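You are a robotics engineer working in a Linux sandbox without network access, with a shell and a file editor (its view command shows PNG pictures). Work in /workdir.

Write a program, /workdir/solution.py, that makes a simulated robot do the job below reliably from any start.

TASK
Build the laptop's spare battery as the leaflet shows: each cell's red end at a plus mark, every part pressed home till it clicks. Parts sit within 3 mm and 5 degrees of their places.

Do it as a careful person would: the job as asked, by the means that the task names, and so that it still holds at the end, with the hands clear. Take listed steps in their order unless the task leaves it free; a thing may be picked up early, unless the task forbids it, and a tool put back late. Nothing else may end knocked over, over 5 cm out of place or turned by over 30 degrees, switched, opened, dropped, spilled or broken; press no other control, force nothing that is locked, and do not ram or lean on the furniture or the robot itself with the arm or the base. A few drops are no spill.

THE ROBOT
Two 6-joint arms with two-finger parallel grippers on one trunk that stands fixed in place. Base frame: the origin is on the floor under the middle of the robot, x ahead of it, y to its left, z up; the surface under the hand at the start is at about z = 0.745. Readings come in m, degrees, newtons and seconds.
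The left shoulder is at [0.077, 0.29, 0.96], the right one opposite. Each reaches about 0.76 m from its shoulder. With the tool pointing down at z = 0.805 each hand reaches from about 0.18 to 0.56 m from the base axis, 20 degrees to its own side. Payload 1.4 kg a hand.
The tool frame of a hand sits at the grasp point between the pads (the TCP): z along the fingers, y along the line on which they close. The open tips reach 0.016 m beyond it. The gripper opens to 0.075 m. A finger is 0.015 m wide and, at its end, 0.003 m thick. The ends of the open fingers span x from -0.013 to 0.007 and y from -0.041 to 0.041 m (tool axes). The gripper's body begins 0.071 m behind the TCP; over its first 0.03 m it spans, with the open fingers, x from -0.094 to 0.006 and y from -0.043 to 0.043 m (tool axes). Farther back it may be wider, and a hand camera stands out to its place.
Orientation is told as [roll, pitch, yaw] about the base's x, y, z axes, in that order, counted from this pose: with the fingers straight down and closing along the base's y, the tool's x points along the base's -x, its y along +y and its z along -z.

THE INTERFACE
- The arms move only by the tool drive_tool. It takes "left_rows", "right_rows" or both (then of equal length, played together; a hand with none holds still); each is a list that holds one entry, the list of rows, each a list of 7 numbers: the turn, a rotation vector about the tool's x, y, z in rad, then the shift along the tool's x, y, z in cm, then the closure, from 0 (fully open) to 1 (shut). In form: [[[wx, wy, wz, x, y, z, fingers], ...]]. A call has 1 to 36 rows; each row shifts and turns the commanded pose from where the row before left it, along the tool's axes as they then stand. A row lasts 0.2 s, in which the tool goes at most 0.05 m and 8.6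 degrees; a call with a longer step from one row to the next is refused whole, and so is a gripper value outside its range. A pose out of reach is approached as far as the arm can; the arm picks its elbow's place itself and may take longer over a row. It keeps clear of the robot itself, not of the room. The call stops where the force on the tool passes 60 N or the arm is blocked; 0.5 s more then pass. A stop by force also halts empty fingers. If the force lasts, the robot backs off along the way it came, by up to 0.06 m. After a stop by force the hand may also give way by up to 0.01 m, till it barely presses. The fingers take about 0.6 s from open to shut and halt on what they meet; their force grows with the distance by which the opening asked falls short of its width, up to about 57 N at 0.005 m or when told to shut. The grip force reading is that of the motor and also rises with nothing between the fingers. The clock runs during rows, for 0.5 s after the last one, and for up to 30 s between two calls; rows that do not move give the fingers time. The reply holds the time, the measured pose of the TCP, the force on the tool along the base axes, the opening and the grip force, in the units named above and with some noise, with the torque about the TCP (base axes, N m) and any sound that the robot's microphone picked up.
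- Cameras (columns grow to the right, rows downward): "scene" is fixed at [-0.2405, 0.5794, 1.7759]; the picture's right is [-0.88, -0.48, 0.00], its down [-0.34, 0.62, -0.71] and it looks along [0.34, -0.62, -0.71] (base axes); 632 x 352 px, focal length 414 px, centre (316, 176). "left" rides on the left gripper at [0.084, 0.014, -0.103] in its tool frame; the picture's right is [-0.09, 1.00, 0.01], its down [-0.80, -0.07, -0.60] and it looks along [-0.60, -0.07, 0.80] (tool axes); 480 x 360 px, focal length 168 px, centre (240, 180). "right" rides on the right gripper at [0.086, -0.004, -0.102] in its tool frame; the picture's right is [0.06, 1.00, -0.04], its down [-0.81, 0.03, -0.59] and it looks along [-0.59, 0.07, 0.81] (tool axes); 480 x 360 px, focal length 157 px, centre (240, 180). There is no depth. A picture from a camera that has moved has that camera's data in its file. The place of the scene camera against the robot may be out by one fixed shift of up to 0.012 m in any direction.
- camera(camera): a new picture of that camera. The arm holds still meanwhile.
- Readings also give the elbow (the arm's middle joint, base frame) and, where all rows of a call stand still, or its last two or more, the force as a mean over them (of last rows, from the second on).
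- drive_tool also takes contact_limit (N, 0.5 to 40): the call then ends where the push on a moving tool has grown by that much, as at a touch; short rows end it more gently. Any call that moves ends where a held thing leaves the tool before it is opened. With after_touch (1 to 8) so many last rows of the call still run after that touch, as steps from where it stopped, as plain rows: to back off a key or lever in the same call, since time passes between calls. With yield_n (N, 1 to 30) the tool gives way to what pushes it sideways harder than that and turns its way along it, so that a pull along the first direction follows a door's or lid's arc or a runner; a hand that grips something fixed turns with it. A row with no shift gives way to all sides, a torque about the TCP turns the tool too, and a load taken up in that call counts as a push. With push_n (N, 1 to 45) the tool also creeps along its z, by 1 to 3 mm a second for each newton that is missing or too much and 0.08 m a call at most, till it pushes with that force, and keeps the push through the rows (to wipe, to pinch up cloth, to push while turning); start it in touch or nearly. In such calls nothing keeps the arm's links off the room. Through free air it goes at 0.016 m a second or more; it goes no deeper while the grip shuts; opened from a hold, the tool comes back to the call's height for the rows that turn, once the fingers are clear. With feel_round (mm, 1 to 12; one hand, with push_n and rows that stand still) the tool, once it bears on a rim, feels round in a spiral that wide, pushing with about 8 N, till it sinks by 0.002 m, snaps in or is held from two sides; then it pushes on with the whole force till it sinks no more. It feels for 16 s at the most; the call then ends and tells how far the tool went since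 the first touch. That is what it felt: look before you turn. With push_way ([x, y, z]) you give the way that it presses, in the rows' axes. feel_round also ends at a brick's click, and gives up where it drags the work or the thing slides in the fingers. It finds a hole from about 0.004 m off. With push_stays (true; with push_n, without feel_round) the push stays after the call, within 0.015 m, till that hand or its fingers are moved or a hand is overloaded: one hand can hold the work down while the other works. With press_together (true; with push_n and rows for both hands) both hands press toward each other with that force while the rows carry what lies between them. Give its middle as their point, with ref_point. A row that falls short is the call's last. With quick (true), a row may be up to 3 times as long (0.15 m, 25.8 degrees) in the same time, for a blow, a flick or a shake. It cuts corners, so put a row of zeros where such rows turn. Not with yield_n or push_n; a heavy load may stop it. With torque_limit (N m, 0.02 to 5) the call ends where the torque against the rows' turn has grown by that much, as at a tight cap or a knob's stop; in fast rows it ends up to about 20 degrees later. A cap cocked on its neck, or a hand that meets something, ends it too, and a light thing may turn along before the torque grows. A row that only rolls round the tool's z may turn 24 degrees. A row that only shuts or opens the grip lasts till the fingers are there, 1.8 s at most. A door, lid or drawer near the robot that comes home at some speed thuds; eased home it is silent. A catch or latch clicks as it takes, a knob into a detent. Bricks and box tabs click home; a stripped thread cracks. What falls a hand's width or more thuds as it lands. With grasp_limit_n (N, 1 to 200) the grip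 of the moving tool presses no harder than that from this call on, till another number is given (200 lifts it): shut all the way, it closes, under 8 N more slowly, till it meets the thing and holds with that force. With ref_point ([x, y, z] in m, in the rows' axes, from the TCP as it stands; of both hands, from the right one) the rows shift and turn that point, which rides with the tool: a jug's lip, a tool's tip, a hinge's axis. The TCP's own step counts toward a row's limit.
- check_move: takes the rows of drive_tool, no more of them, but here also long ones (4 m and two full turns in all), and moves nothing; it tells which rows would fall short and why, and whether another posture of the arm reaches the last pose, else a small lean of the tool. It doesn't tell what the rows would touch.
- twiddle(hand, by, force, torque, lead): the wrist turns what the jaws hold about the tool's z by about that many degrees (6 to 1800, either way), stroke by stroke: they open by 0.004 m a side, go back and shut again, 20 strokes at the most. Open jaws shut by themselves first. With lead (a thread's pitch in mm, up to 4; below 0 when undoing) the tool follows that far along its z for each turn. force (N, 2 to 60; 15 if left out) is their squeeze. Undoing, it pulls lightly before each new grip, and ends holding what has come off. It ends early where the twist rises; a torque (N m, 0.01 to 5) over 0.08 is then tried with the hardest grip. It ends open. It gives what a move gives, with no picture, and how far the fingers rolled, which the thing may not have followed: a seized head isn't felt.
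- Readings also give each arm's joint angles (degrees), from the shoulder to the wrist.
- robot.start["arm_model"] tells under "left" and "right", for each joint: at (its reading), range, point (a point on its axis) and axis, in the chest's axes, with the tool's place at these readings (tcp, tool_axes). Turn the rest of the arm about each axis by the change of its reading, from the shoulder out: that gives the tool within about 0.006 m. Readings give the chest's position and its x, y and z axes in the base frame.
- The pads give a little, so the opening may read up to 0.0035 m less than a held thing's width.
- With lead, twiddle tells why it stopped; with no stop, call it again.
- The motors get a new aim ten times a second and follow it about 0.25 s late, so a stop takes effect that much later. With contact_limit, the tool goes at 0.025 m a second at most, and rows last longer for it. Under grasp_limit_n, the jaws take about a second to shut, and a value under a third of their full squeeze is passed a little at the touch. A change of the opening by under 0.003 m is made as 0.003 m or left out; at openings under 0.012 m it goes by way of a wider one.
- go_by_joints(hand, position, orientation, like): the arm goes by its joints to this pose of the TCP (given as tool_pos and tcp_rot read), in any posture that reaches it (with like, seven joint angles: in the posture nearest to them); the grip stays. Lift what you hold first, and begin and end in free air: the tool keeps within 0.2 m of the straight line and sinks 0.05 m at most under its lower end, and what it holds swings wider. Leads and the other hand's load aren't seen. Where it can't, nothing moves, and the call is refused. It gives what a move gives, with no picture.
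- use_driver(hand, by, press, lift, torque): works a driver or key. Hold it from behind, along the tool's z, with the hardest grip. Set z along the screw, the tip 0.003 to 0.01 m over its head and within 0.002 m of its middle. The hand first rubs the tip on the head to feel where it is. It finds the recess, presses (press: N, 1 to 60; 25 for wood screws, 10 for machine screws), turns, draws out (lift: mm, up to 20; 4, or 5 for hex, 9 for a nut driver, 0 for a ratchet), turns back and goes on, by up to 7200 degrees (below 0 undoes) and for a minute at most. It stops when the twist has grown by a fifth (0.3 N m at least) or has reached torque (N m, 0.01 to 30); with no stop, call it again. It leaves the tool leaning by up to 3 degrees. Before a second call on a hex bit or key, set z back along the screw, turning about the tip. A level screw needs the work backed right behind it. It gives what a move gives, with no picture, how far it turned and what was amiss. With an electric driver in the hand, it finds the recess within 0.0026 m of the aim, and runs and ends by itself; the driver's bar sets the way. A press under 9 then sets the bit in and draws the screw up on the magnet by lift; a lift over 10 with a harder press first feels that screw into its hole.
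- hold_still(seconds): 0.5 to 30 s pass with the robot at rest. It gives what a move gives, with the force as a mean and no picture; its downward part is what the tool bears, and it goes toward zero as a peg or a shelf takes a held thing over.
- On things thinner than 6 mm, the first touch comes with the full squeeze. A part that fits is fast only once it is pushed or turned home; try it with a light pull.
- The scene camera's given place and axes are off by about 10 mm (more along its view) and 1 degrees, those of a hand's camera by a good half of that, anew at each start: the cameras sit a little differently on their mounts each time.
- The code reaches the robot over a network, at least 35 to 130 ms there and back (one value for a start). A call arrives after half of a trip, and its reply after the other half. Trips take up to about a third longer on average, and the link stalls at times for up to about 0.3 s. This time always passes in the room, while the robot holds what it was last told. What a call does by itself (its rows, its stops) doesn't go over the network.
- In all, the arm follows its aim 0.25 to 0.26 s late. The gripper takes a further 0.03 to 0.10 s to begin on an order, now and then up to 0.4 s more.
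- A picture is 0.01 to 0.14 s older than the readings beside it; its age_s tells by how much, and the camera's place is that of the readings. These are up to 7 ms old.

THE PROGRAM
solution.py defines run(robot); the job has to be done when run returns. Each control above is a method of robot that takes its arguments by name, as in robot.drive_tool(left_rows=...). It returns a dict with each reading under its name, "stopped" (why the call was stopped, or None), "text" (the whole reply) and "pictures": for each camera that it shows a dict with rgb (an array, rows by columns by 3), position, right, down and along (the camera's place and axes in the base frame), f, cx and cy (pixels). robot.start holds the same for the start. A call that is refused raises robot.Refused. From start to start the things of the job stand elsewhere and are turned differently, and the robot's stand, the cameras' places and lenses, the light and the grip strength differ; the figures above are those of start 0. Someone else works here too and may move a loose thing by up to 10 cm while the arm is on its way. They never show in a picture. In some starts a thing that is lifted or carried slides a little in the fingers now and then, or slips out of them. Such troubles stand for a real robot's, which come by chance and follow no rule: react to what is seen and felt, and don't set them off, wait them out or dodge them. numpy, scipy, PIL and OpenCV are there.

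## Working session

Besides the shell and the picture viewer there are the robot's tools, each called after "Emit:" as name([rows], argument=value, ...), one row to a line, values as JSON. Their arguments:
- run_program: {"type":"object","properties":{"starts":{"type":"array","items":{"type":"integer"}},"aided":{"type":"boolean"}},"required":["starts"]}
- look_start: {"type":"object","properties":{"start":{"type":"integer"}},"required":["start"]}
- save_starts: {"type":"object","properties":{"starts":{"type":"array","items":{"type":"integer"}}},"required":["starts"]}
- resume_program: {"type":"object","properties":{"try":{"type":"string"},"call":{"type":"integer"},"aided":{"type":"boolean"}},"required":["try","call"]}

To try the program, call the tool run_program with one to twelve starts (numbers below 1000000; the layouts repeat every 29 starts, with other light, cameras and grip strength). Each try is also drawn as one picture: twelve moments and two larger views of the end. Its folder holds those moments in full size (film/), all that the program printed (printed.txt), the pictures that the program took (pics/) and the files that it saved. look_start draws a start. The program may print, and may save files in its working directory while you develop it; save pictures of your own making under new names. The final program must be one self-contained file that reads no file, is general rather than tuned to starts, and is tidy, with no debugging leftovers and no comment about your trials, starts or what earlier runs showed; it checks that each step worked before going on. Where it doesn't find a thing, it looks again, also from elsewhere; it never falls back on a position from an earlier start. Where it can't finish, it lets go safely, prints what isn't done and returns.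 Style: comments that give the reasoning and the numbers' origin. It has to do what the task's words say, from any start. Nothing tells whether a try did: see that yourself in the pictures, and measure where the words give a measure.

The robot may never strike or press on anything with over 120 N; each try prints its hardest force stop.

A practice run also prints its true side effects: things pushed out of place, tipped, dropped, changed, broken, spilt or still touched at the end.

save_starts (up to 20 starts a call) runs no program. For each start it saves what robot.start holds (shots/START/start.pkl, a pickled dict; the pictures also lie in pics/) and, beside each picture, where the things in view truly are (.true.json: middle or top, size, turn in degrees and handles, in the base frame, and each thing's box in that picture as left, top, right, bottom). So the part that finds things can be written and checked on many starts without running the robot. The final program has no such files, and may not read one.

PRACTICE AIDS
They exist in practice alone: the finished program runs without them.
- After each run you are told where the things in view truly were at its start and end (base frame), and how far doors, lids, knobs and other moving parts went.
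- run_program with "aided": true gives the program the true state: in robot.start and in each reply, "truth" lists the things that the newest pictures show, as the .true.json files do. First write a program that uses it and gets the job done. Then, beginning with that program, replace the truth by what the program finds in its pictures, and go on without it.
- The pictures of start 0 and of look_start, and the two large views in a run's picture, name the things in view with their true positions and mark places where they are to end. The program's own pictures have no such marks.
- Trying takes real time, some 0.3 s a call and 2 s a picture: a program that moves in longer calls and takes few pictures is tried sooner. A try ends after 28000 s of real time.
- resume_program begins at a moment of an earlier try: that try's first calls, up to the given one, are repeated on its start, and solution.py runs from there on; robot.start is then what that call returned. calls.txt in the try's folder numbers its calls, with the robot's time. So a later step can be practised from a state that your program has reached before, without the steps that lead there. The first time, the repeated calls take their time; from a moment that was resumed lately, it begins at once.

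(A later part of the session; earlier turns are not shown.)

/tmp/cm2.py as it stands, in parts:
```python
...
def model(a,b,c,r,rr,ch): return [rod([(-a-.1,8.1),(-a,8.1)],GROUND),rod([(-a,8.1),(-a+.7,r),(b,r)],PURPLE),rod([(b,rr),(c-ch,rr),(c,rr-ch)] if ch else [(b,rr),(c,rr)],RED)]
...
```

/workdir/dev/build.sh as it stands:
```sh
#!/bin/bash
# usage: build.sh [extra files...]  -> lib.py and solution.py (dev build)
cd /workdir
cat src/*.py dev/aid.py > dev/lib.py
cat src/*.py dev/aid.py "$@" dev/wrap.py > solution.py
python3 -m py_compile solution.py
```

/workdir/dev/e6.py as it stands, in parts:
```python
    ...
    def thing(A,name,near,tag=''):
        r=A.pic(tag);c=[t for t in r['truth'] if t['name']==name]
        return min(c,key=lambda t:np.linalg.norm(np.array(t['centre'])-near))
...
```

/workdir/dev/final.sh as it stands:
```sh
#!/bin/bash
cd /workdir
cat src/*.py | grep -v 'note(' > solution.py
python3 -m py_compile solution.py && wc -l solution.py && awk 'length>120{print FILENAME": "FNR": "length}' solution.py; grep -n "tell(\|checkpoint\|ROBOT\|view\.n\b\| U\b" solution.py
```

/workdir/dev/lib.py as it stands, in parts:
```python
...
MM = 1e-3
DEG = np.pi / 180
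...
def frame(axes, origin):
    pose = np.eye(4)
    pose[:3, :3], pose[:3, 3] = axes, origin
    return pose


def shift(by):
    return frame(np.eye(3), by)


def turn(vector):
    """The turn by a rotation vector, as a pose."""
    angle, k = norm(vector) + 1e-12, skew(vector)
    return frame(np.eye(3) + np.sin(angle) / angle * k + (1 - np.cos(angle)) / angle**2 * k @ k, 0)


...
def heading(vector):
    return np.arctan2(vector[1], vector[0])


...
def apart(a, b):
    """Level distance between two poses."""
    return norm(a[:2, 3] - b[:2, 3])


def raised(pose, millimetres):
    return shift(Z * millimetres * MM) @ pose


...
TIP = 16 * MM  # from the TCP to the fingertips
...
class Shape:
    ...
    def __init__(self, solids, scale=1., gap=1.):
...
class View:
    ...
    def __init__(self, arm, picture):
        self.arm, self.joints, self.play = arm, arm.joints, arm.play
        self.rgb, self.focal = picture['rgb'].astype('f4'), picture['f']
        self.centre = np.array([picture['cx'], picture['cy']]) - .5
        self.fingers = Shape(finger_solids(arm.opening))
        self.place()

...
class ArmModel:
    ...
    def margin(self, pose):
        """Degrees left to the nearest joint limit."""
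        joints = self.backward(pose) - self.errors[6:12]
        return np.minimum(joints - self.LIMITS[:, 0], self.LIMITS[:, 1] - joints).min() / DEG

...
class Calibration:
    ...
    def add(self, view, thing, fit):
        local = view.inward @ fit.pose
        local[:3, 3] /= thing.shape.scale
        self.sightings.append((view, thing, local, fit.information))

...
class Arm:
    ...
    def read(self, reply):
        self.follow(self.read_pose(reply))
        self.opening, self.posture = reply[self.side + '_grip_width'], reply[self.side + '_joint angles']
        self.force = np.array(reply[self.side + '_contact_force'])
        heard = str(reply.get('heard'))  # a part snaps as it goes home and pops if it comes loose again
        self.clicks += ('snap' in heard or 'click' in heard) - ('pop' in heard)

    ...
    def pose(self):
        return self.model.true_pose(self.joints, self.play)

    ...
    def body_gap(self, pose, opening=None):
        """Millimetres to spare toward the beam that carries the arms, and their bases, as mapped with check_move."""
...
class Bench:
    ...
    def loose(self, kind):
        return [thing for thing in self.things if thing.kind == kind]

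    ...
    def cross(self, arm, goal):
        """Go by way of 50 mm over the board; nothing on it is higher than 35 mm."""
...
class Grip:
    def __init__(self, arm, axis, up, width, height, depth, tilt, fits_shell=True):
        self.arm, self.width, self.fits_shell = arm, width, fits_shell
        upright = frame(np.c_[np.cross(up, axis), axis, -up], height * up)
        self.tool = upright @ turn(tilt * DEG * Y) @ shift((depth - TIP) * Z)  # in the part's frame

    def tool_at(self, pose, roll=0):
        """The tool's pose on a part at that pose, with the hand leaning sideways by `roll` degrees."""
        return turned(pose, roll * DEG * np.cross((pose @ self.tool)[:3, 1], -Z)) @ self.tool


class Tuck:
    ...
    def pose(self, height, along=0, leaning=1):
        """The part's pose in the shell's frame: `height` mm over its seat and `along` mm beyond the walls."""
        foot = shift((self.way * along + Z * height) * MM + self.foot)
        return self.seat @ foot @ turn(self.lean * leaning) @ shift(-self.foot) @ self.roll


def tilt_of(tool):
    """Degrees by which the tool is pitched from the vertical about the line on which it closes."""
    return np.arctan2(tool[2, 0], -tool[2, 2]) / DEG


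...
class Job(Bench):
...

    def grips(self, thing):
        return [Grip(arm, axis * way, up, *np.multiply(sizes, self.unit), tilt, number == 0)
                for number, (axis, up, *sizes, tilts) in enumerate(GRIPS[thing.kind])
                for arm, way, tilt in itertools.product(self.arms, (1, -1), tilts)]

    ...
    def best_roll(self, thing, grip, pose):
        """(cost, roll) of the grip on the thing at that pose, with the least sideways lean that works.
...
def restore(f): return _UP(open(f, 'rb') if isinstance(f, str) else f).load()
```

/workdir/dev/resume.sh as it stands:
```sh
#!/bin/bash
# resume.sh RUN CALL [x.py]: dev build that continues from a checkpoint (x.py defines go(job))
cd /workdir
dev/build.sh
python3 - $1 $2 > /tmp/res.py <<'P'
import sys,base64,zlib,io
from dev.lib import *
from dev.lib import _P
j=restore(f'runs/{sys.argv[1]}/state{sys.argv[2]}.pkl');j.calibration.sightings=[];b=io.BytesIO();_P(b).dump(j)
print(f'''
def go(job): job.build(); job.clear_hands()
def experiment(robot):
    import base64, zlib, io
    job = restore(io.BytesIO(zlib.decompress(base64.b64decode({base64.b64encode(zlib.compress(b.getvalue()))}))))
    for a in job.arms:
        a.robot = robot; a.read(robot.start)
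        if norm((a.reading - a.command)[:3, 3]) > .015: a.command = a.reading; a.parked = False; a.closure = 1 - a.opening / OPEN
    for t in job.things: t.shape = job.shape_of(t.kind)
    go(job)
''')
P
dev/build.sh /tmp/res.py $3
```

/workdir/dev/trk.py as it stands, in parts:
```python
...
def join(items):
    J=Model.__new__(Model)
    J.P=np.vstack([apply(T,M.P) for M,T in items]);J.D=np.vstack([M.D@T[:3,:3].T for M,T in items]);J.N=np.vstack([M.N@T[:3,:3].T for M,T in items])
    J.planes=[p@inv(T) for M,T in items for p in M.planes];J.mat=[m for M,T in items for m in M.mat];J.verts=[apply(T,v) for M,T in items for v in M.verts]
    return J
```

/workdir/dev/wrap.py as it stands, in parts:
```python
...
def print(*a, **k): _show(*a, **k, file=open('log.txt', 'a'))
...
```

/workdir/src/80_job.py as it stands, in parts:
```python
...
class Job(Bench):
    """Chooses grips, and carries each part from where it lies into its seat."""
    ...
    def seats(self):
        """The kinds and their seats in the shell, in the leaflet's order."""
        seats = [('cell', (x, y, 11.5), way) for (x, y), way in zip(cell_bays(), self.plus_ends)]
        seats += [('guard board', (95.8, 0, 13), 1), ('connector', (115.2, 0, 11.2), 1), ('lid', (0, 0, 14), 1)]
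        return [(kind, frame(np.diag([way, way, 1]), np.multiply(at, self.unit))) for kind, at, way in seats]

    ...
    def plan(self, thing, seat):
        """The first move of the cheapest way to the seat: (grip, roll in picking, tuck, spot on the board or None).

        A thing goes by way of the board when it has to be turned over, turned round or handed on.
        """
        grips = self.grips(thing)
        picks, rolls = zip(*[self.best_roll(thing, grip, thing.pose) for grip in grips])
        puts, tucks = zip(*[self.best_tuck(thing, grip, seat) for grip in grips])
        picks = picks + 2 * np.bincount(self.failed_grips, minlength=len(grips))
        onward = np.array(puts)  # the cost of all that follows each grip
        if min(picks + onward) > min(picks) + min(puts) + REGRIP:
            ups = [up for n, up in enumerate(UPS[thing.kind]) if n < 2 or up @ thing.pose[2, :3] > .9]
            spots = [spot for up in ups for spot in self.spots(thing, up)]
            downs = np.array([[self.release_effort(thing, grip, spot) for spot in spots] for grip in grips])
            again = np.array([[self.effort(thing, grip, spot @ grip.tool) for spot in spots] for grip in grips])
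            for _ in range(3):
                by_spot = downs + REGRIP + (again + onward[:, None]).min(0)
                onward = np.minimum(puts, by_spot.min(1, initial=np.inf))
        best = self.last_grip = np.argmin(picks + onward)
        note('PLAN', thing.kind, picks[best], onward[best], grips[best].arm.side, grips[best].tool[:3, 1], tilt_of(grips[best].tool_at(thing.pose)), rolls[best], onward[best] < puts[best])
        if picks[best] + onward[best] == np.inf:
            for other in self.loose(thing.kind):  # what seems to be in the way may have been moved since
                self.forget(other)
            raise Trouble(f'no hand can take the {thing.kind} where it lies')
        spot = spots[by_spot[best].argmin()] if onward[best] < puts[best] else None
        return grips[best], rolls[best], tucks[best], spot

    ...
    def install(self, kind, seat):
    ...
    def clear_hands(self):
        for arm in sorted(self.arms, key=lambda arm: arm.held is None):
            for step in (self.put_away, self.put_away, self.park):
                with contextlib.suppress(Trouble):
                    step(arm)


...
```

View /workdir/v/a.png

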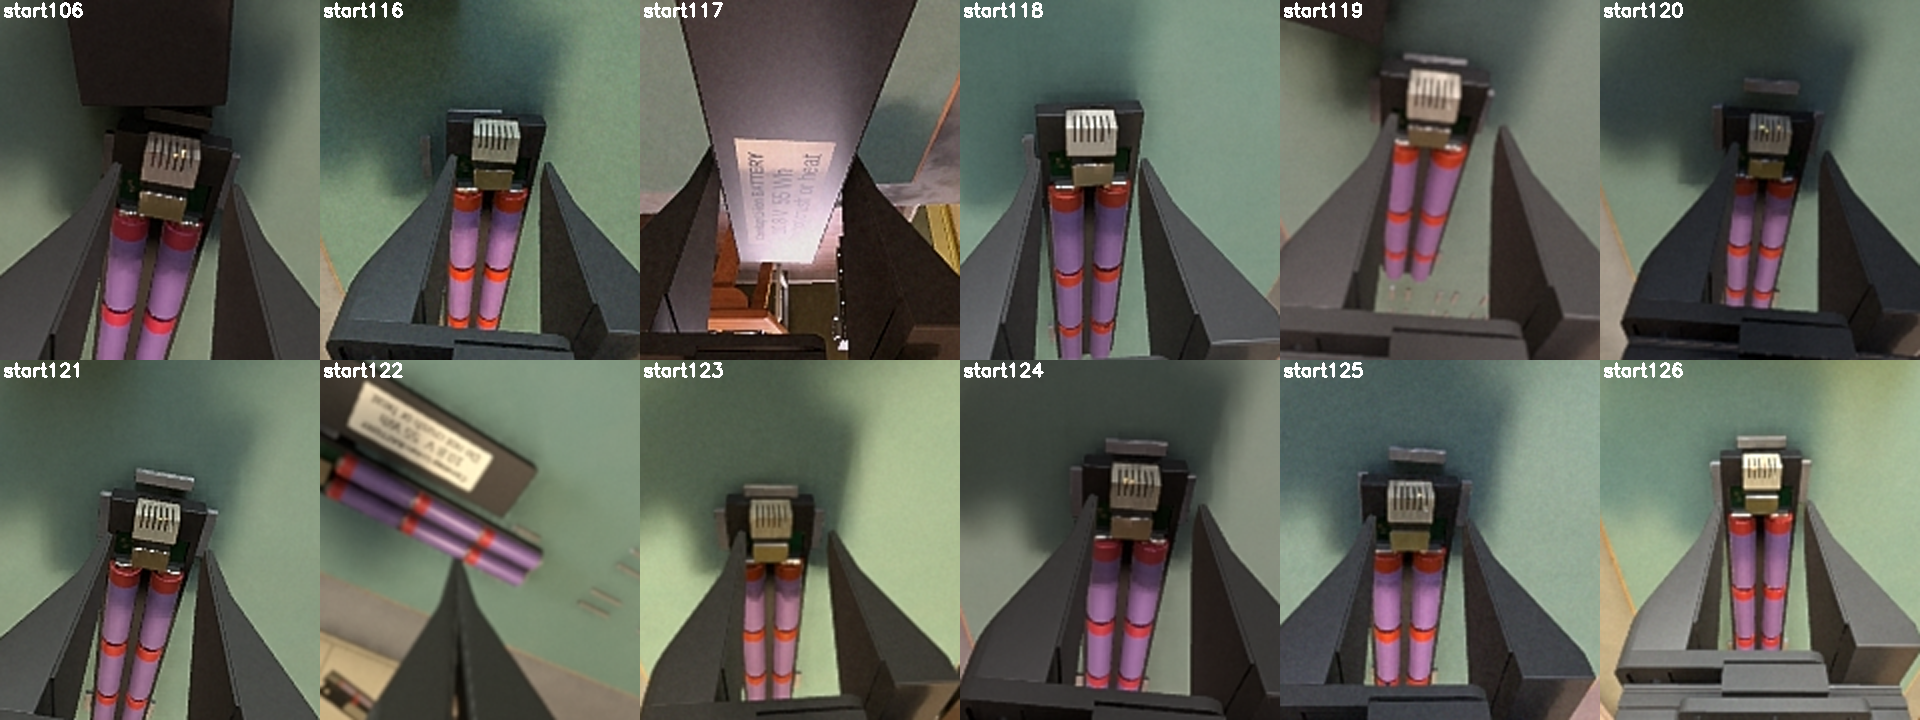

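View /workdir/v/b.png

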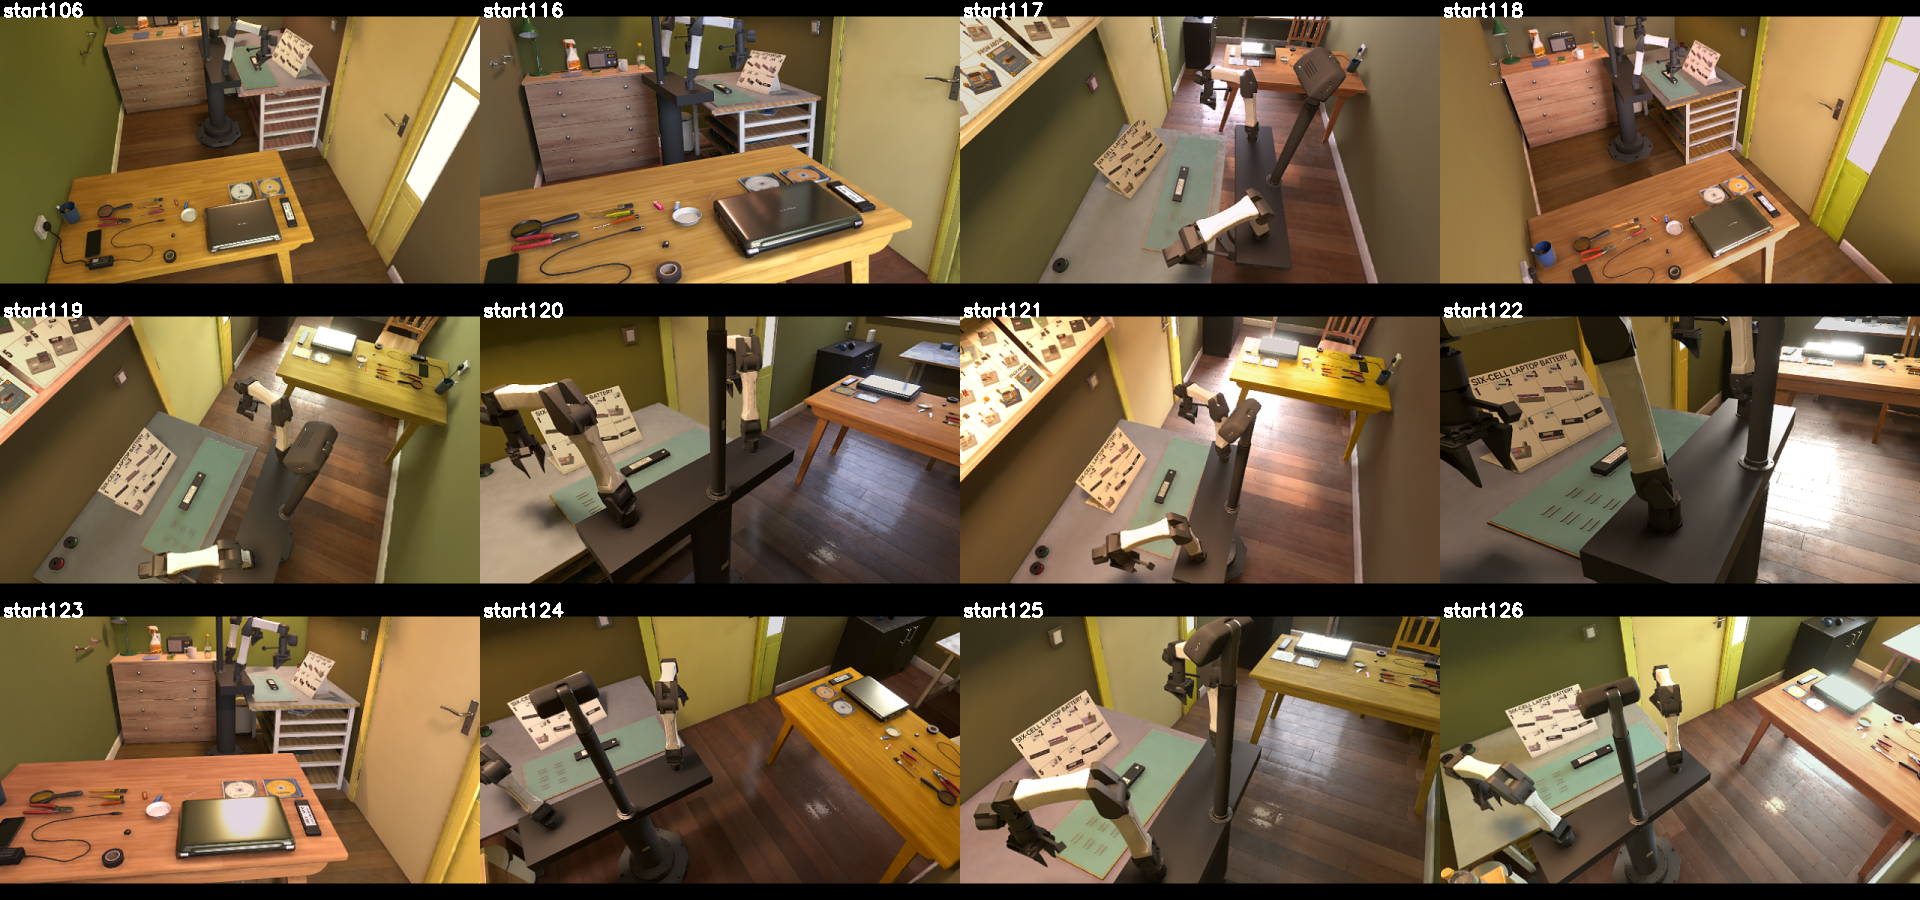

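Emit:
run_program(starts=[127,128,129,130,131,132,133,134,137,138,141,143])

```text
start 127: the program ran to its end; ended at 1018 s after 763 calls; force stops 0; side effects: none; picture: runs/051_start127/film.png
truly, at the start (base frame, m): battery cell middle [0.329, 0.31, 0.76], turned 137.0 degrees; battery cell middle [0.446, 0.288, 0.76], turned 89.0 degrees; battery cell middle [0.512, 0.348, 0.76], turned -3.0 degrees; battery cell middle [0.377, 0.243, 0.76], turned -26.0 degrees; battery cell middle [0.445, 0.2, 0.76], turned -91.0 degrees; battery cell middle [0.51, 0.16, 0.76], turned -168.0 degrees; guard board middle [0.397, -0.317, 0.758], turned 81.0 degrees; battery connector middle [0.441, -0.259, 0.758], turned 46.0 degrees; battery lid middle [0.558, -0.296, 0.76], turned -118.0 degrees; teal battery work board middle [0.456, -0.02, 0.748], turned -91.0 degrees; battery shell middle [0.493, -0.02, 0.76], turned -91.0 degrees
truly, at the end (base frame, m): battery cell middle [0.482, 0.067, 0.763], turned -90.0 degrees; battery cell middle [0.507, 0.067, 0.763], turned -91.0 degrees; battery cell middle [0.482, 0.001, 0.763], turned -91.0 degrees; battery cell middle [0.506, 0.001, 0.763], turned -91.0 degrees; battery cell middle [0.481, -0.066, 0.763], turned -90.0 degrees; battery lid middle [0.493, -0.018, 0.766], turned -91.0 degrees
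The battery is built: every part has clicked home.

start 128: the program ran to its end; ended at 1177 s after 822 calls; force stops 0; side effects: none; picture: runs/051_start128/film.png
truly, at the start (base frame, m): battery cell middle [0.296, 0.416, 0.772], turned -138.0 degrees; battery cell middle [0.364, 0.441, 0.772], turned -49.0 degrees; battery cell middle [0.501, 0.422, 0.772], turned 73.0 degrees; battery cell middle [0.264, 0.351, 0.772], turned -164.0 degrees; battery cell middle [0.337, 0.246, 0.772], turned 138.0 degrees; battery cell middle [0.462, 0.285, 0.775], turned -173.0 degrees; guard board middle [0.324, -0.239, 0.77], turned 153.0 degrees; battery connector middle [0.567, -0.197, 0.77], turned -80.0 degrees; battery lid middle [0.553, -0.128, 0.772], turned -167.0 degrees; teal battery work board middle [0.416, 0.085, 0.76], turned -84.0 degrees; battery shell middle [0.455, 0.089, 0.771], turned -84.0 degrees
truly, at the end (base frame, m): battery cell middle [0.471, 0.046, 0.774], turned -85.0 degrees; battery cell middle [0.465, 0.109, 0.774], turned -85.0 degrees; battery cell middle [0.459, 0.173, 0.774], turned -85.0 degrees; battery cell middle [0.447, 0.043, 0.774], turned -84.0 degrees; battery cell middle [0.436, 0.171, 0.774], turned -84.0 degrees; battery cell middle [0.442, 0.107, 0.774], turned -84.0 degrees; battery connector middle [0.464, -0.015, 0.774], turned -85.0 degrees; battery lid middle [0.455, 0.091, 0.777], turned -85.0 degrees
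Setback with the cell: the cell is not where it was.
Setback with the cell: stopped in row 6 (left hand): the held thing left the tool.
Setback with the cell: stopped in row 8 (left hand): the held thing left the tool.
The battery is built: every part has clicked home.

start 129: the program ran to its end; ended at 2220 s after 1072 calls; force stops 0; side effects: none; picture: runs/051_start129/film.png
truly, at the start (base frame, m): battery cell middle [0.26, 0.256, 0.756], turned -155.0 degrees; battery cell middle [0.381, 0.297, 0.756], turned 48.0 degrees; battery cell middle [0.48, 0.167, 0.756], turned -148.0 degrees; battery cell middle [0.238, 0.132, 0.756], turned 134.0 degrees; battery cell middle [0.357, 0.144, 0.756], turned -97.0 degrees; battery cell middle [0.414, 0.083, 0.756], turned 64.0 degrees; guard board middle [0.336, -0.295, 0.754], turned -14.0 degrees; battery connector middle [0.179, -0.374, 0.754], turned 66.0 degrees; battery lid middle [0.456, -0.335, 0.756], turned -138.0 degrees; battery shell middle [0.383, -0.078, 0.756], turned -97.0 degrees; teal battery work board middle [0.346, -0.074, 0.744], turned -97.0 degrees; battery leaflet middle [0.698, -0.01, 0.869], turned -109.0 degrees
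truly, at the end (base frame, m): battery cell middle [0.382, 0.009, 0.76], turned -97.0 degrees; battery cell middle [0.398, -0.061, 0.759], turned -97.0 degrees; battery cell middle [0.366, -0.125, 0.761], turned -96.0 degrees; battery cell middle [0.374, -0.058, 0.76], turned -96.0 degrees; battery cell middle [0.406, 0.006, 0.759], turned -97.0 degrees; battery cell middle [0.39, -0.128, 0.759], turned -97.0 degrees; guard board middle [0.373, -0.171, 0.761], turned -97.0 degrees; battery connector middle [0.37, -0.19, 0.76], turned -97.0 degrees; battery lid middle [0.384, -0.078, 0.763], turned -97.0 degrees
Setback with the connector: no hand can take the connector where it lies.
Setback with the connector: no hand can take the connector where it lies.
Setback with the connector: no hand can take the connector where it lies.
Setback with the connector: no hand can take the connector where it lies.
Setback with the connector: no hand can take the connector where it lies.
The battery is built: every part has clicked home.

start 130: the program ran to its end; ended at 998 s after 711 calls; force stops 0; side effects: none; picture: runs/051_start130/film.png
truly, at the start (base frame, m): battery cell middle [0.377, 0.263, 0.774], turned 6.0 degrees; battery cell middle [0.368, 0.192, 0.774], turned -98.0 degrees; battery cell middle [0.534, 0.191, 0.774], turned 75.0 degrees; battery cell middle [0.326, 0.101, 0.774], turned 85.0 degrees; battery cell middle [0.359, 0.102, 0.774], turned 88.0 degrees; battery cell middle [0.501, 0.073, 0.774], turned -157.0 degrees; guard board middle [0.312, -0.448, 0.772], turned 72.0 degrees; battery connector middle [0.234, -0.34, 0.772], turned 14.0 degrees; battery lid middle [0.422, -0.417, 0.774], turned 53.0 degrees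; battery shell middle [0.413, -0.131, 0.774], turned -95.0 degrees; teal battery work board middle [0.376, -0.127, 0.762], turned -95.0 degrees; battery leaflet middle [0.717, -0.185, 0.887], turned -97.0 degrees
truly, at the end (base frame, m): battery cell middle [0.404, -0.107, 0.777], turned -95.0 degrees; battery cell middle [0.41, -0.041, 0.777], turned -94.0 degrees; battery cell middle [0.434, -0.043, 0.777], turned -95.0 degrees; battery cell middle [0.428, -0.109, 0.777], turned -95.0 degrees; battery cell middle [0.422, -0.175, 0.777], turned -95.0 degrees; guard board middle [0.406, -0.218, 0.778], turned -95.0 degrees; battery connector middle [0.404, -0.236, 0.776], turned -95.0 degrees; battery lid middle [0.414, -0.126, 0.78], turned -95.0 degrees; battery shell middle [0.414, -0.126, 0.774], turned -95.0 degrees; teal battery work board middle [0.376, -0.127, 0.762], turned -95.0 degrees
The battery is built: every part has clicked home.

start 131: the program ran to its end; ended at 1124 s after 795 calls; force stops 0; side effects: none; picture: runs/051_start131/film.png
truly, at the start (base frame, m): battery cell middle [0.443, 0.407, 0.763], turned 178.0 degrees; battery cell middle [0.515, 0.359, 0.763], turned -96.0 degrees; battery cell middle [0.632, 0.292, 0.763], turned 63.0 degrees; battery cell middle [0.396, 0.291, 0.764], turned 22.0 degrees; battery cell middle [0.507, 0.271, 0.763], turned -96.0 degrees; battery cell middle [0.595, 0.22, 0.763], turned -87.0 degrees; guard board middle [0.34, -0.241, 0.762], turned -22.0 degrees; battery connector middle [0.497, -0.196, 0.762], turned 84.0 degrees; battery lid middle [0.493, -0.303, 0.764], turned 165.0 degrees; teal battery work board middle [0.5, 0.049, 0.751], turned -96.0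 degrees; battery shell middle [0.54, 0.047, 0.765], turned -96.0 degrees
truly, at the end (base frame, m): battery connector middle [0.5, -0.051, 0.771], turned -99.0 degrees; battery lid middle [0.519, 0.064, 0.773], turned -100.0 degrees
Setback with the lid: stopped in row 6 (left hand): the held thing left the tool.
The battery is built: every part has clicked home.

start 132: the program ran to its end; ended at 1246 s after 791 calls; force stops 0; side effects: none; picture: runs/051_start132/film.png
truly, at the start (base frame, m): battery cell middle [0.234, 0.241, 0.76], turned -126.0 degrees; battery cell middle [0.347, 0.247, 0.76], turned 87.0 degrees; battery cell middle [0.429, 0.29, 0.76], turned 119.0 degrees; battery cell middle [0.238, 0.125, 0.76], turned -86.0 degrees; battery cell middle [0.343, 0.157, 0.76], turned 87.0 degrees; battery cell middle [0.409, 0.087, 0.76], turned 169.0 degrees; guard board middle [0.311, -0.259, 0.759], turned 99.0 degrees; battery connector middle [0.217, -0.277, 0.758], turned 59.0 degrees; battery lid middle [0.43, -0.375, 0.76], turned -145.0 degrees; battery shell middle [0.384, -0.068, 0.76], turned -93.0 degrees; teal battery work board middle [0.346, -0.066, 0.748], turned -93.0 degrees; battery leaflet middle [0.693, 0.021, 0.874], turned -114.0 degrees
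truly, at the end (base frame, m): battery cell middle [0.371, -0.113, 0.764], turned -93.0 degrees; battery connector middle [0.379, -0.174, 0.763], turned -93.0 degrees; battery lid middle [0.385, -0.066, 0.766], turned -93.0 degrees
Setback with the connector: stopped in row 7 (right hand): the held thing left the tool.
The battery is built: every part has clicked home.

start 133: the program ran to its end; ended at 1185 s after 845 calls; force stops 0; side effects: none; picture: runs/051_start133/film.png
truly, at the start (base frame, m): battery cell middle [0.26, 0.271, 0.774], turned 48.0 degrees; battery cell middle [0.383, 0.249, 0.774], turned -86.0 degrees; battery cell middle [0.472, 0.304, 0.774], turned -79.0 degrees; battery cell middle [0.268, 0.21, 0.774], turned -6.0 degrees; battery cell middle [0.39, 0.162, 0.774], turned -86.0 degrees; battery cell middle [0.478, 0.217, 0.774], turned 168.0 degrees; guard board middle [0.308, -0.296, 0.772], turned 76.0 degrees; battery connector middle [0.343, -0.265, 0.772], turned -163.0 degrees; battery lid middle [0.536, -0.262, 0.774], turned 69.0 degrees; teal battery work board middle [0.421, -0.057, 0.761], turned -86.0 degrees; battery shell middle [0.458, -0.051, 0.777], turned -86.0 degrees
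truly, at the end (base frame, m): battery cell middle [0.438, 0.044, 0.782], turned -85.0 degrees; battery cell middle [0.469, -0.024, 0.78], turned -85.0 degrees; battery cell middle [0.463, 0.046, 0.78], turned -85.0 degrees; battery cell middle [0.449, -0.095, 0.781], turned -85.0 degrees; battery cell middle [0.474, -0.094, 0.779], turned -85.0 degrees; battery cell middle [0.444, -0.026, 0.782], turned -85.0 degrees; battery lid middle [0.458, -0.044, 0.784], turned -86.0 degrees
Setback with the cell: the cell is not where it was.
The battery is built: every part has clicked home.

start 134: the program ran to its end; ended at 1064 s after 775 calls; force stops 0; side effects: none; picture: runs/051_start134/film.png
truly, at the start (base frame, m): battery cell middle [0.261, 0.347, 0.764], turned -124.0 degrees; battery cell middle [0.345, 0.409, 0.764], turned 45.0 degrees; battery cell middle [0.467, 0.406, 0.764], turned 123.0 degrees; battery cell middle [0.314, 0.196, 0.764], turned 13.0 degrees; battery cell middle [0.377, 0.262, 0.764], turned -85.0 degrees; battery cell middle [0.472, 0.351, 0.764], turned 169.0 degrees; guard board middle [0.323, -0.157, 0.762], turned -2.0 degrees; battery connector middle [0.381, -0.347, 0.762], turned 61.0 degrees; battery lid middle [0.405, -0.234, 0.764], turned 24.0 degrees; teal battery work board middle [0.411, 0.043, 0.752], turned -85.0 degrees; battery shell middle [0.449, 0.046, 0.764], turned -85.0 degrees
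truly, at the end (base frame, m): battery lid middle [0.45, 0.049, 0.77], turned -85.0 degrees
Setback with the cell: the cell is not where it was.
The battery is built: every part has clicked home.

start 137: the program ran to its end; ended at 1135 s after 821 calls; force stops 0; side effects: none; picture: runs/051_start137/film.png
truly, at the start (base frame, m): battery cell middle [0.34, 0.392, 0.773], turned 96.0 degrees; battery cell middle [0.407, 0.424, 0.773], turned 29.0 degrees; battery cell middle [0.561, 0.418, 0.773], turned 31.0 degrees; battery cell middle [0.35, 0.225, 0.773], turned -140.0 degrees; battery cell middle [0.431, 0.275, 0.773], turned -90.0 degrees; battery cell middle [0.542, 0.281, 0.773], turned 149.0 degrees; guard board middle [0.434, -0.128, 0.771], turned -179.0 degrees; battery connector middle [0.446, -0.294, 0.771], turned -118.0 degrees; battery lid middle [0.519, -0.23, 0.773], turned 6.0 degrees; teal battery work board middle [0.445, 0.052, 0.76], turned -90.0 degrees; battery shell middle [0.484, -0.033, 0.775], turned -90.0 degrees
truly, at the end (base frame, m): battery cell middle [0.473, 0.062, 0.777], turned -93.0 degrees; battery cell middle [0.49, -0.08, 0.78], turned -94.0 degrees; battery cell middle [0.494, -0.01, 0.779], turned -93.0 degrees; battery cell middle [0.469, -0.008, 0.779], turned -94.0 degrees; battery cell middle [0.499, 0.061, 0.777], turned -93.0 degrees; battery cell middle [0.464, -0.079, 0.78], turned -93.0 degrees; guard board middle [0.474, -0.126, 0.783], turned -94.0 degrees; battery connector middle [0.473, -0.146, 0.781], turned -92.0 degrees; battery lid middle [0.48, -0.028, 0.782], turned -94.0 degrees
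The battery is built: every part has clicked home.

start 138: the program ran to its end; ended at 1124 s after 765 calls; force stops 0; side effects: none; picture: runs/051_start138/film.png
truly, at the start (base frame, m): battery cell middle [0.237, 0.304, 0.762], turned 94.0 degrees; battery cell middle [0.293, 0.308, 0.762], turned -86.0 degrees; battery cell middle [0.444, 0.313, 0.762], turned -135.0 degrees; battery cell middle [0.193, 0.274, 0.762], turned 121.0 degrees; battery cell middle [0.255, 0.13, 0.762], turned -44.0 degrees; battery cell middle [0.405, 0.217, 0.762], turned -97.0 degrees; guard board middle [0.314, -0.317, 0.76], turned 19.0 degrees; battery lid middle [0.411, -0.257, 0.762], turned 123.0 degrees; battery shell middle [0.364, 0.015, 0.766], turned -86.0 degrees; teal battery work board middle [0.326, 0.009, 0.75], turned -86.0 degrees; battery leaflet middle [0.688, -0.082, 0.875], turned -107.0 degrees
truly, at the end (base frame, m): battery cell middle [0.379, -0.032, 0.766], turned -86.0 degrees; battery cell middle [0.375, 0.035, 0.767], turned -86.0 degrees; battery cell middle [0.35, 0.034, 0.768], turned -86.0 degrees; battery cell middle [0.355, -0.034, 0.767], turned -86.0 degrees; guard board middle [0.37, -0.078, 0.767], turned -87.0 degrees; battery connector middle [0.371, -0.096, 0.765], turned -86.0 degrees; battery lid middle [0.364, 0.016, 0.77], turned -86.0 degrees
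Setback with the cell: stopped in row 6 (left hand): the held thing left the tool.
The battery is built: every part has clicked home.

start 141: the program ran to its end; ended at 981 s after 729 calls; force stops 0; side effects: none; picture: runs/051_start141/film.png
truly, at the start (base frame, m): battery cell middle [0.243, 0.368, 0.773], turned -83.0 degrees; battery cell middle [0.3, 0.374, 0.773], turned 97.0 degrees; battery cell middle [0.415, 0.4, 0.773], turned 77.0 degrees; battery cell middle [0.253, 0.281, 0.773], turned -83.0 degrees; battery cell middle [0.31, 0.287, 0.773], turned 97.0 degrees; battery cell middle [0.475, 0.29, 0.773], turned -141.0 degrees; guard board middle [0.267, -0.307, 0.772], turned 133.0 degrees; battery connector middle [0.247, -0.248, 0.771], turned -109.0 degrees; battery lid middle [0.471, -0.185, 0.773], turned -74.0 degrees; teal battery work board middle [0.349, 0.071, 0.761], turned -83.0 degrees; battery shell middle [0.387, 0.075, 0.773], turned -83.0 degrees
truly, at the end (base frame, m): battery cell middle [0.374, 0.096, 0.776], turned -83.0 degrees; battery cell middle [0.397, 0.098, 0.776], turned -83.0 degrees; battery cell middle [0.39, 0.162, 0.776], turned -84.0 degrees; battery cell middle [0.367, 0.16, 0.776], turned -83.0 degrees; battery cell middle [0.405, 0.034, 0.776], turned -83.0 degrees; battery cell middle [0.382, 0.032, 0.776], turned -83.0 degrees; battery connector middle [0.4, -0.027, 0.776], turned -84.0 degrees; battery lid middle [0.388, 0.079, 0.779], turned -83.0 degrees
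The battery is built: every part has clicked home.

start 143: the program ran to its end; ended at 1043 s after 749 calls; force stops 0; side effects: none; picture: runs/051_start143/film.png
truly, at the start (base frame, m): battery cell middle [0.266, 0.212, 0.761], turned -116.0 degrees; battery cell middle [0.384, 0.25, 0.761], turned -150.0 degrees; battery cell middle [0.479, 0.2, 0.761], turned -21.0 degrees; battery cell middle [0.286, 0.101, 0.762], turned -94.0 degrees; battery cell middle [0.342, 0.097, 0.762], turned 86.0 degrees; battery cell middle [0.454, 0.077, 0.761], turned 83.0 degrees; guard board middle [0.44, -0.365, 0.76], turned -40.0 degrees; battery connector middle [0.217, -0.485, 0.759], turned -142.0 degrees; battery lid middle [0.432, -0.492, 0.761], turned -27.0 degrees; teal battery work board middle [0.341, -0.122, 0.748], turned -94.0 degrees; battery shell middle [0.381, -0.125, 0.761], turned -94.0 degrees; battery leaflet middle [0.684, -0.13, 0.874], turned -90.0 degrees
truly, at the end (base frame, m): battery cell middle [0.363, -0.178, 0.764], turned -93.0 degrees; battery connector middle [0.372, -0.249, 0.765], turned -95.0 degrees; battery lid middle [0.381, -0.125, 0.768], turned -94.0 degrees; water bottle middle [-0.072, 0.596, 0.953], turned 48.0 degrees; battery shell middle [0.381, -0.125, 0.76], turned -94.0 degrees; teal battery work board middle [0.341, -0.122, 0.748], turned -94.0 degrees
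The battery is built: every part has clicked home.
```

```bash
cd /workdir; cp solution.py dev/final_v2.py; cat src/*.py dev/aid.py > dev/lib.py; grep -h "PLAN conn" runs/047_start71/log.txt runs/045_start42/log.txt; cat > dev/mg.py <<'EOF'
from dev.show import *
import dev.lib as lib
lib.note=lambda *a:None
job=restore('runs/047_start71/state669.pkl');c=job.loose('connector')[0];p0=c.pose.copy();print(p0.round(3))
G=job.grips(c);arm=job.arms[1];print((arm.model.errors[6:12]/DEG).round(1))
for dx in (10,5,0,-5,-10,-15,-20):
    c.pose=shift(X*dx*MM)@p0
    R=[(job.best_roll(c,g,c.pose),g) for g in G];ok=[(round(r[0],1),r[1],round(tilt_of(g.tool_at(c.pose))),round(g.width/MM)) for r,g in R if r[0]<np.inf]
    print(dx,len(ok),[tuple(map(float,o)) for o in sorted(ok)[:5]])
c.pose=p0
for g in G:
    t=g.tool_at(p0)
    if g.arm is arm and abs(tilt_of(t))<37 and abs(t[2,1])<.1 and not g.fits_shell:
        print(round(g.width/MM),round(heading(t[:3,1])/DEG),round(tilt_of(t)),' | '.join('%d,%d'%(min(arm.model.margin(raised(g.tool_at(p0,r),h)) for h in (0,50)),min(arm.body_gap(raised(g.tool_at(p0,r),h),g.width+5*MM) for h in (0,50))) for r in (-30,-20,-10,0,10,20,30)))
EOF
python3 -m dev.mg
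```

```text
PLAN connector 17.83 38.39 right [ 0.  0. -1.] 29.81 0 True
PLAN connector 6.23 20.15 right [ 0. -1.  0.] 33.0 0 True
PLAN connector 0.83 3.83 right [ 0. -1.  0.] 0.43 0 False
PLAN connector 13.69 38.45 right [ 0.  0. -1.] 30.5 0 True
PLAN connector 6.18 20.25 right [ 0. -1.  0.] 33.0 0 True
PLAN connector 1.05 3.93 right [ 0. -1.  0.] 3.04 0 FalseTraceback (most recent call last):
  File "<frozen runpy>", line 203, in _run_module_as_main
  File "<frozen runpy>", line 88, in _run_code
  File "/workdir/dev/mg.py", line 4, in <module>
    job=restore('runs/047_start71/state669.pkl');c=job.loose('connector')[0];p0=c.pose.copy();print(p0.round(3))
                                                   ~~~~~~~~~~~~~~~~~~~~~~^^^
IndexError: list index out of range
```

```bash
cd /workdir; grep "===== conn" runs/045_start42/log.txt; N=$(grep "===== conn" runs/045_start42/log.txt | awk '{print $(NF-2)}'); sed -i "s#047_start71/state669#045_start42/state$N#" dev/mg.py; python3 -m dev.mg; grep -n "identify.*conn" runs/047_start71/log.txt | cut -c1-110 | awk 'NR%2==0' | head -24
```

```text
===== connector call 619 t 0
[[ 0.01 -0.92 -0.39  0.18]
 [-0.    0.39 -0.92 -0.37]
 [ 1.    0.01  0.    0.75]
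 [ 0.    0.    0.    1.  ]]
[ 1.1 -0.4  0.4 -2.1  0.   0.3]
10 7 [(8.5, -20.0, 13.0, 21.0), (8.7, -10.0, 24.0, 21.0), (9.1, 0.0, 30.0, 17.0), (9.7, -20.0, 1.0, 21.0), (9.9, 20.0, -24.0, 21.0)]
5 6 [(10.9, 0.0, 30.0, 17.0), (13.9, 20.0, -24.0, 21.0), (15.1, -20.0, 13.0, 21.0), (15.1, -10.0, 36.0, 21.0), (15.5, -10.0, 24.0, 21.0)]
0 1 [(13.7, 0.0, 30.0, 17.0)]
-5 0 []
-10 0 []
-15 0 []
-20 0 []
21 157 -33 9,-9 | 5,-22 | 0,-34 | -6,-35 | -14,-38 | -26,-44 | -42,-49
21 157 -21 17,-7 | 15,-19 | 12,-27 | 9,-35 | 3,-37 | -3,-49 | -16,-59
21 157 -10 25,-3 | 25,-17 | 21,-33 | 12,-35 | 2,-35 | -7,-50 | -15,-65
21 157 1 28,-2 | 30,-5 | 21,-22 | 12,-35 | 2,-35 | -6,-47 | -15,-66
21 157 13 28,-1 | 32,-3 | 23,-10 | 14,-28 | 6,-35 | 0,-40 | -6,-61
21 157 24 28,0 | 34,-2 | 27,-3 | 20,-16 | 13,-31 | 8,-35 | 4,-52
21 157 36 27,0 | 34,0 | 32,-1 | 27,-7 | 22,-26 | 18,-35 | 15,-40
21 -23 -36 -24,-35 | -9,-35 | 0,-35 | 5,-20 | 10,-4 | 13,-2 | 16,-1
21 -23 -24 -14,-39 | -6,-35 | 3,-35 | 12,-28 | 21,-15 | 24,-2 | 25,0
21 -23 -13 -16,-41 | -7,-35 | 2,-35 | 11,-35 | 21,-30 | 31,-17 | 27,0
21 -23 -1 -10,-40 | -3,-35 | 5,-35 | 13,-35 | 23,-28 | 32,-21 | 27,-6
21 -23 10 0,-38 | 4,-35 | 11,-35 | 18,-35 | 26,-35 | 35,-22 | 27,-7
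21 -23 21 11,-40 | 14,-35 | 19,-35 | 25,-35 | 32,-35 | 33,-31 | 26,-19
21 -23 33 23,-56 | 25,-35 | 28,-35 | 33,-35 | 36,-35 | 30,-35 | 23,-28
17 -113 -30 -28,2 | -40,-2 | -53,-8 | -57,-15 | -44,-26 | -32,-35 | -21,-35
17 -113 -20 -27,-19 | -40,-23 | -53,-24 | -56,-29 | -42,-35 | -30,-35 | -18,-35
17 -113 -10 -25,-35 | -38,-35 | -53,-35 | -54,-35 | -39,-35 | -26,-35 | -15,-35
17 -113 0 -21,-35 | -36,-35 | -53,-35 | -51,-35 | -35,-38 | -21,-42 | -10,-46
17 -113 10 -16,-46 | -32,-45 | -53,-46 | -47,-47 | -28,-48 | -14,-51 | -3,-54
17 -113 20 -7,-54 | -24,-55 | -52,-57 | -39,-58 | -17,-55 | -3,-57 | 5,-58
17 -113 30 -4,-61 | -15,-63 | -80,-66 | -66,-65 | -14,-61 | -4,-59 | 3,-59
17 67 -30 9,-107 | 1,-104 | -3,-101 | -7,-97 | -7,-93 | -4,-88 | 1,-82
17 67 -20 16,-100 | 9,-96 | 4,-91 | 2,-84 | 2,-78 | 4,-77 | 9,-75
17 67 -10 23,-89 | 18,-83 | 14,-75 | 11,-67 | 11,-75 | 13,-68 | 18,-68
17 67 0 31,-72 | 26,-65 | 23,-56 | 21,-49 | 21,-54 | 23,-52 | 27,-53
17 67 10 35,-52 | 35,-45 | 32,-38 | 31,-31 | 31,-34 | 32,-35 | 35,-35
17 67 20 28,-35 | 32,-32 | 35,-23 | 36,-12 | 36,-11 | 35,-13 | 32,-13
17 67 30 22,-27 | 25,-19 | 27,-6 | 28,2 | 28,3 | 27,3 | 24,5
121: identify 92 connector [5.2 4.9 4.9 4.8] [ 0.  0. -1.] [ 207.1 -456.3  753.6]
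123: identify 101 connector [5.5 3.7 3.4 3.2] [0. 1. 0.] [ 452.1 -444.1  757.8]
125: identify 110 connector [10.4  8.9  8.7  8.6] [-1.  0.  0.] [ 525.2 -163.7  752.9]
127: identify 118 connector [15.4 13.4 12.6 12.4] [1. 0. 0.] [ 574.6 -218.2  738.3]
129: identify 125 connector [27.3 25.8 24.6 24.3] [1. 0. 0.] [ 573.8 -219.8  740.5]
131: identify 134 connector [5.8 5.7 5.6 5.5] [0. 0. 1.] [260.8 282.4 755.1]
134: identify 141 connector [7.3 5.5 4.9 4.8] [0. 0. 1.] [580.8  52.7 743.5]
136: identify 152 connector [20.  13.2 13.2 12.2] [0. 0. 1.] [582.6  49.1 741.7]
138: identify 161 connector [4.7 4.6 4.6 4.2] [ 0.  0. -1.] [433.2 329.1 755.7]
327: identify 680 connector [35.  26.3 22.2 19.6] [1. 0. 0.] [ 185.7 -371.8  750. ]
341: identify 736 connector [28.4 14.6 14.6 14.5] [0. 0. 1.] [282.7   1.7 753.9]
```

```bash
cd /workdir; cat > /tmp/e.py <<'EOF'
from dev.ed import *
sub('src/80_job.py', '''    def __init__(self, arm, axis, up, width, height, depth, tilt, fits_shell=True):
        self.arm, self.width, self.fits_shell = arm, width, fits_shell
        upright = frame(np.c_[np.cross(up, axis), axis, -up], height * up)
        self.tool = upright @ turn(tilt * DEG * Y) @ shift((depth - TIP) * Z)  # in the part's frame
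''', '''    def __init__(self, arm, axis, up, width, height, depth, tilt, aside=0, fits_shell=True):
        self.arm, self.width, self.fits_shell = arm, width, fits_shell and not aside
        upright = frame(np.c_[np.cross(up, axis), axis, -up], height * up)
        self.tool = upright @ shift(aside * X) @ turn(tilt * DEG * Y) @ shift((depth - TIP) * Z)  # in the part's frame
''', '''    def grips(self, thing):
        return [Grip(arm, axis * way, up, *np.multiply(sizes, self.unit), tilt, number == 0)
''', '''    def grips(self, thing, aside=0):
        return [Grip(arm, axis * way, up, *np.multiply(sizes, self.unit), tilt, aside, number == 0)
''')
EOF
python3 -c "exec(open('/tmp/e.py').read())"; cat src/*.py dev/aid.py > dev/lib.py; cat > dev/mg2.py <<'EOF'
from dev.show import *
import dev.lib as lib
lib.note=lambda *a:None
J={}
for d in sorted(glob.glob('runs/04[1567]_*')):
    n=min(int(f.split('state')[1][:-4]) for f in glob.glob(d+'/state*.pkl'));j=restore(f'{d}/state{n}.pkl');j.calibration.sightings=[];J[int(d.split('start')[1])]=j
E=[[a.model.errors.copy() for a in j.arms] for j in J.values()];done=set()
for s,job in J.items():
    if s%29 in done: continue
    done.add(s%29);own=[a.model.errors.copy() for a in job.arms]
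    for c in job.things:
        if c.kind=='shell': continue
        G=job.grips(c);A={k:[g for a in (k,-k) for g in job.grips(c,a*MM)] for k in ((5,8) if c.kind not in('cell','lid') else (15,))}
        G.sort(key=lambda g:job.best_roll(c,g,c.pose)[0]);bad={0:0,**{k:0 for k in A}}
        can=lambda G:any(job.best_roll(c,g,c.pose)[0]<np.inf for g in G)
        for e in E:
            for a,x in zip(job.arms,e): a.model.errors=x
            if not can(G):
                bad[0]+=1
                for k in A: bad[k]+=not can(A[k])
        for a,x in zip(job.arms,own): a.model.errors=x
        if bad[0]: print(s%29,c.kind,(c.pose[:3,3]/MM).round(),bad,'of',len(E),flush=True)
EOF
timeout 570 python3 -m dev.mg2
```

```text
7 guard board [ 177. -419.  770.] {0: 14, 5: 3, 8: 0} of 45
13 connector [ 185. -372.  751.] {0: 6, 5: 0, 8: 0} of 45
```

```bash
cd /workdir; cat > /tmp/e.py <<'EOF'
from dev.ed import *
sub('src/80_job.py', '''        grips = self.grips(thing)
        picks, rolls = zip(''', '''        def reaches(grip):
            return self.best_roll(thing, grip, thing.pose)[0] < np.inf

        grips = self.grips(thing)
        for aside in (4 * MM, 8 * MM):  # at the edge of the reach it is taken off its middle, by half a pad at most
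            if not any(map(reaches, grips)):
                grips += filter(reaches, self.grips(thing, aside) + self.grips(thing, -aside))
        picks, rolls = zip(''', '''np.bincount(self.failed_grips, minlength=len(grips))
''', '''np.array([self.failed_grips.count(number) for number in range(len(grips))])
''')
EOF
python3 -c "exec(open('/tmp/e.py').read())"; cat > dev/x8.py <<'EOF'

def go(job):
    # force the widest off-centre fallback for the first plan
    kind, seat = job.seats()[len(job.seated)]
    first = job.loose(kind)[0].pose.copy(); init, br = Grip.__init__, Job.best_roll
    def init2(s, *a): init(s, *a); s.aside = a[7] if len(a) > 7 else 0
    Grip.__init__ = init2
    Job.best_roll = lambda s, t, g, p: (np.inf, 0) if apart(p, first) < .012 and abs(g.aside) < .006 else br(s, t, g, p)
    job.install(kind, seat); job.clear_hands()
EOF
grep "===== guard" runs/047_start65/log.txt; dev/resume.sh 047_start65 523 dev/x8.py
```

```text
===== guard board call 523 t 0
```

Emit:
resume_program(try="047_start65", call=523, aided=true)

```text
start 65: the program ran to its end; ended at 757 s after 0 calls; force stops 0; side effects: none; picture: runs/052_start65/film.png
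truly, at the start (base frame, m): battery cell middle [0.263, 0.19, 0.768], turned -92.0 degrees; battery cell middle [0.323, 0.188, 0.768], turned 88.0 degrees; battery cell middle [0.429, 0.243, 0.768], turned 43.0 degrees; battery cell middle [0.28, 0.067, 0.768], turned -104.0 degrees; battery cell middle [0.32, 0.103, 0.768], turned 88.0 degrees; battery cell middle [0.465, 0.11, 0.768], turned 45.0 degrees; battery connector middle [0.228, -0.38, 0.767], turned 125.0 degrees; battery lid middle [0.384, -0.425, 0.769], turned -9.0 degrees; battery shell middle [0.369, -0.113, 0.768], turned -92.0 degrees; teal battery work board middle [0.329, -0.112, 0.756], turned -92.0 degrees; battery leaflet middle [0.668, -0.218, 0.881], turned -83.0 degrees
truly, at the end (base frame, m): battery cell middle [0.38, -0.162, 0.771], turned -92.0 degrees; battery cell middle [0.384, -0.029, 0.771], turned -92.0 degrees; battery cell middle [0.358, -0.095, 0.772], turned -92.0 degrees; battery cell middle [0.382, -0.095, 0.771], turned -92.0 degrees; battery cell middle [0.356, -0.161, 0.771], turned -92.0 degrees; battery cell middle [0.36, -0.028, 0.772], turned -91.0 degrees; guard board middle [0.181, -0.415, 0.767], turned 3.0 degrees; battery connector middle [0.228, -0.38, 0.767], turned 125.0 degrees; battery lid middle [0.384, -0.425, 0.769], turned -9.0 degrees; battery shell middle [0.369, -0.113, 0.768], turned -92.0 degrees; teal battery work board middle [0.329, -0.112, 0.756], turned -92.0 degrees; battery leaflet middle [0.668, -0.218, 0.881], turned -83.0 degrees; parcel tray middle [0.584, -0.318, 0.624], turned -44.0 degrees; water bottle middle [-0.114, 0.564, 0.96], turned 31.0 degrees
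pose.copy(); init, br = Grip.__init__, Job.best_roll
            ~~~~~~~~~~~~~~~^^^
IndexError: list index out of range
```

```bash
cd /workdir; grep "PLAN\|grip\|TROUBLE\|snap\|Error\|cpu\|short" runs/052_start65/log.txt | cut -c1-150; dev/resume.sh 045_start42 619 dev/x8.py
```

```text
IndexError: list index out of range
cpu 0 None
```

Emit:
resume_program(try="045_start42", call=619, aided=true)

```text
start 42: the program ran to its end; ended at 1087 s after 110 calls; force stops 0; side effects: none; picture: runs/053_start42/film.png
truly, at the start (base frame, m): battery cell middle [0.261, 0.254, 0.756], turned -155.0 degrees; battery cell middle [0.381, 0.297, 0.756], turned 48.0 degrees; battery cell middle [0.483, 0.162, 0.756], turned -148.0 degrees; battery cell middle [0.238, 0.132, 0.756], turned 134.0 degrees; battery cell middle [0.357, 0.144, 0.756], turned -97.0 degrees; battery cell middle [0.414, 0.083, 0.756], turned 64.0 degrees; guard board middle [0.336, -0.295, 0.754], turned -14.0 degrees; battery lid middle [0.456, -0.335, 0.756], turned -138.0 degrees; battery shell middle [0.383, -0.078, 0.756], turned -97.0 degrees; teal battery work board middle [0.346, -0.074, 0.744], turned -97.0 degrees; battery leaflet middle [0.698, -0.01, 0.869], turned -109.0 degrees
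truly, at the end (base frame, m): battery cell middle [0.381, 0.009, 0.759], turned -97.0 degrees; battery cell middle [0.398, -0.061, 0.759], turned -97.0 degrees; battery cell middle [0.365, -0.125, 0.759], turned -96.0 degrees; battery cell middle [0.373, -0.058, 0.76], turned -96.0 degrees; battery cell middle [0.406, 0.006, 0.759], turned -97.0 degrees; battery cell middle [0.39, -0.128, 0.759], turned -97.0 degrees; guard board middle [0.372, -0.171, 0.761], turned -97.0 degrees; battery connector middle [0.37, -0.19, 0.76], turned -97.0 degrees; battery lid middle [0.456, -0.335, 0.756], turned -138.0 degrees
```

```bash
cd /workdir; grep "PLAN\|grip\|TROUBLE\|snap\|Error\|cpu\|short" runs/053_start42/log.txt | cut -c1-150; dev/final.sh
```

```text
PLAN connector 10.05 38.43 right [ 0.  0. -1.] 30.5 0 True
 grip 16.6 17.2 [ 0.   0.2 -0.2 -0.8 -0.4  0.5]
PLAN connector 5.83 20.25 right [ 0. -1.  0.] 33.0 0 True
 grip 20.6 21.38 [ 0.   0.1  0.2 -0.9  0.3  0.5]
PLAN connector 1.03 3.93 right [ 0. -1.  0.] 2.93 0 False
 grip 21.2 21.38 [-0.1  0.   0.   0.4  0.4  1.5]
   [102] ['heard: snap']
cpu 48 None
1742 solution.py
```

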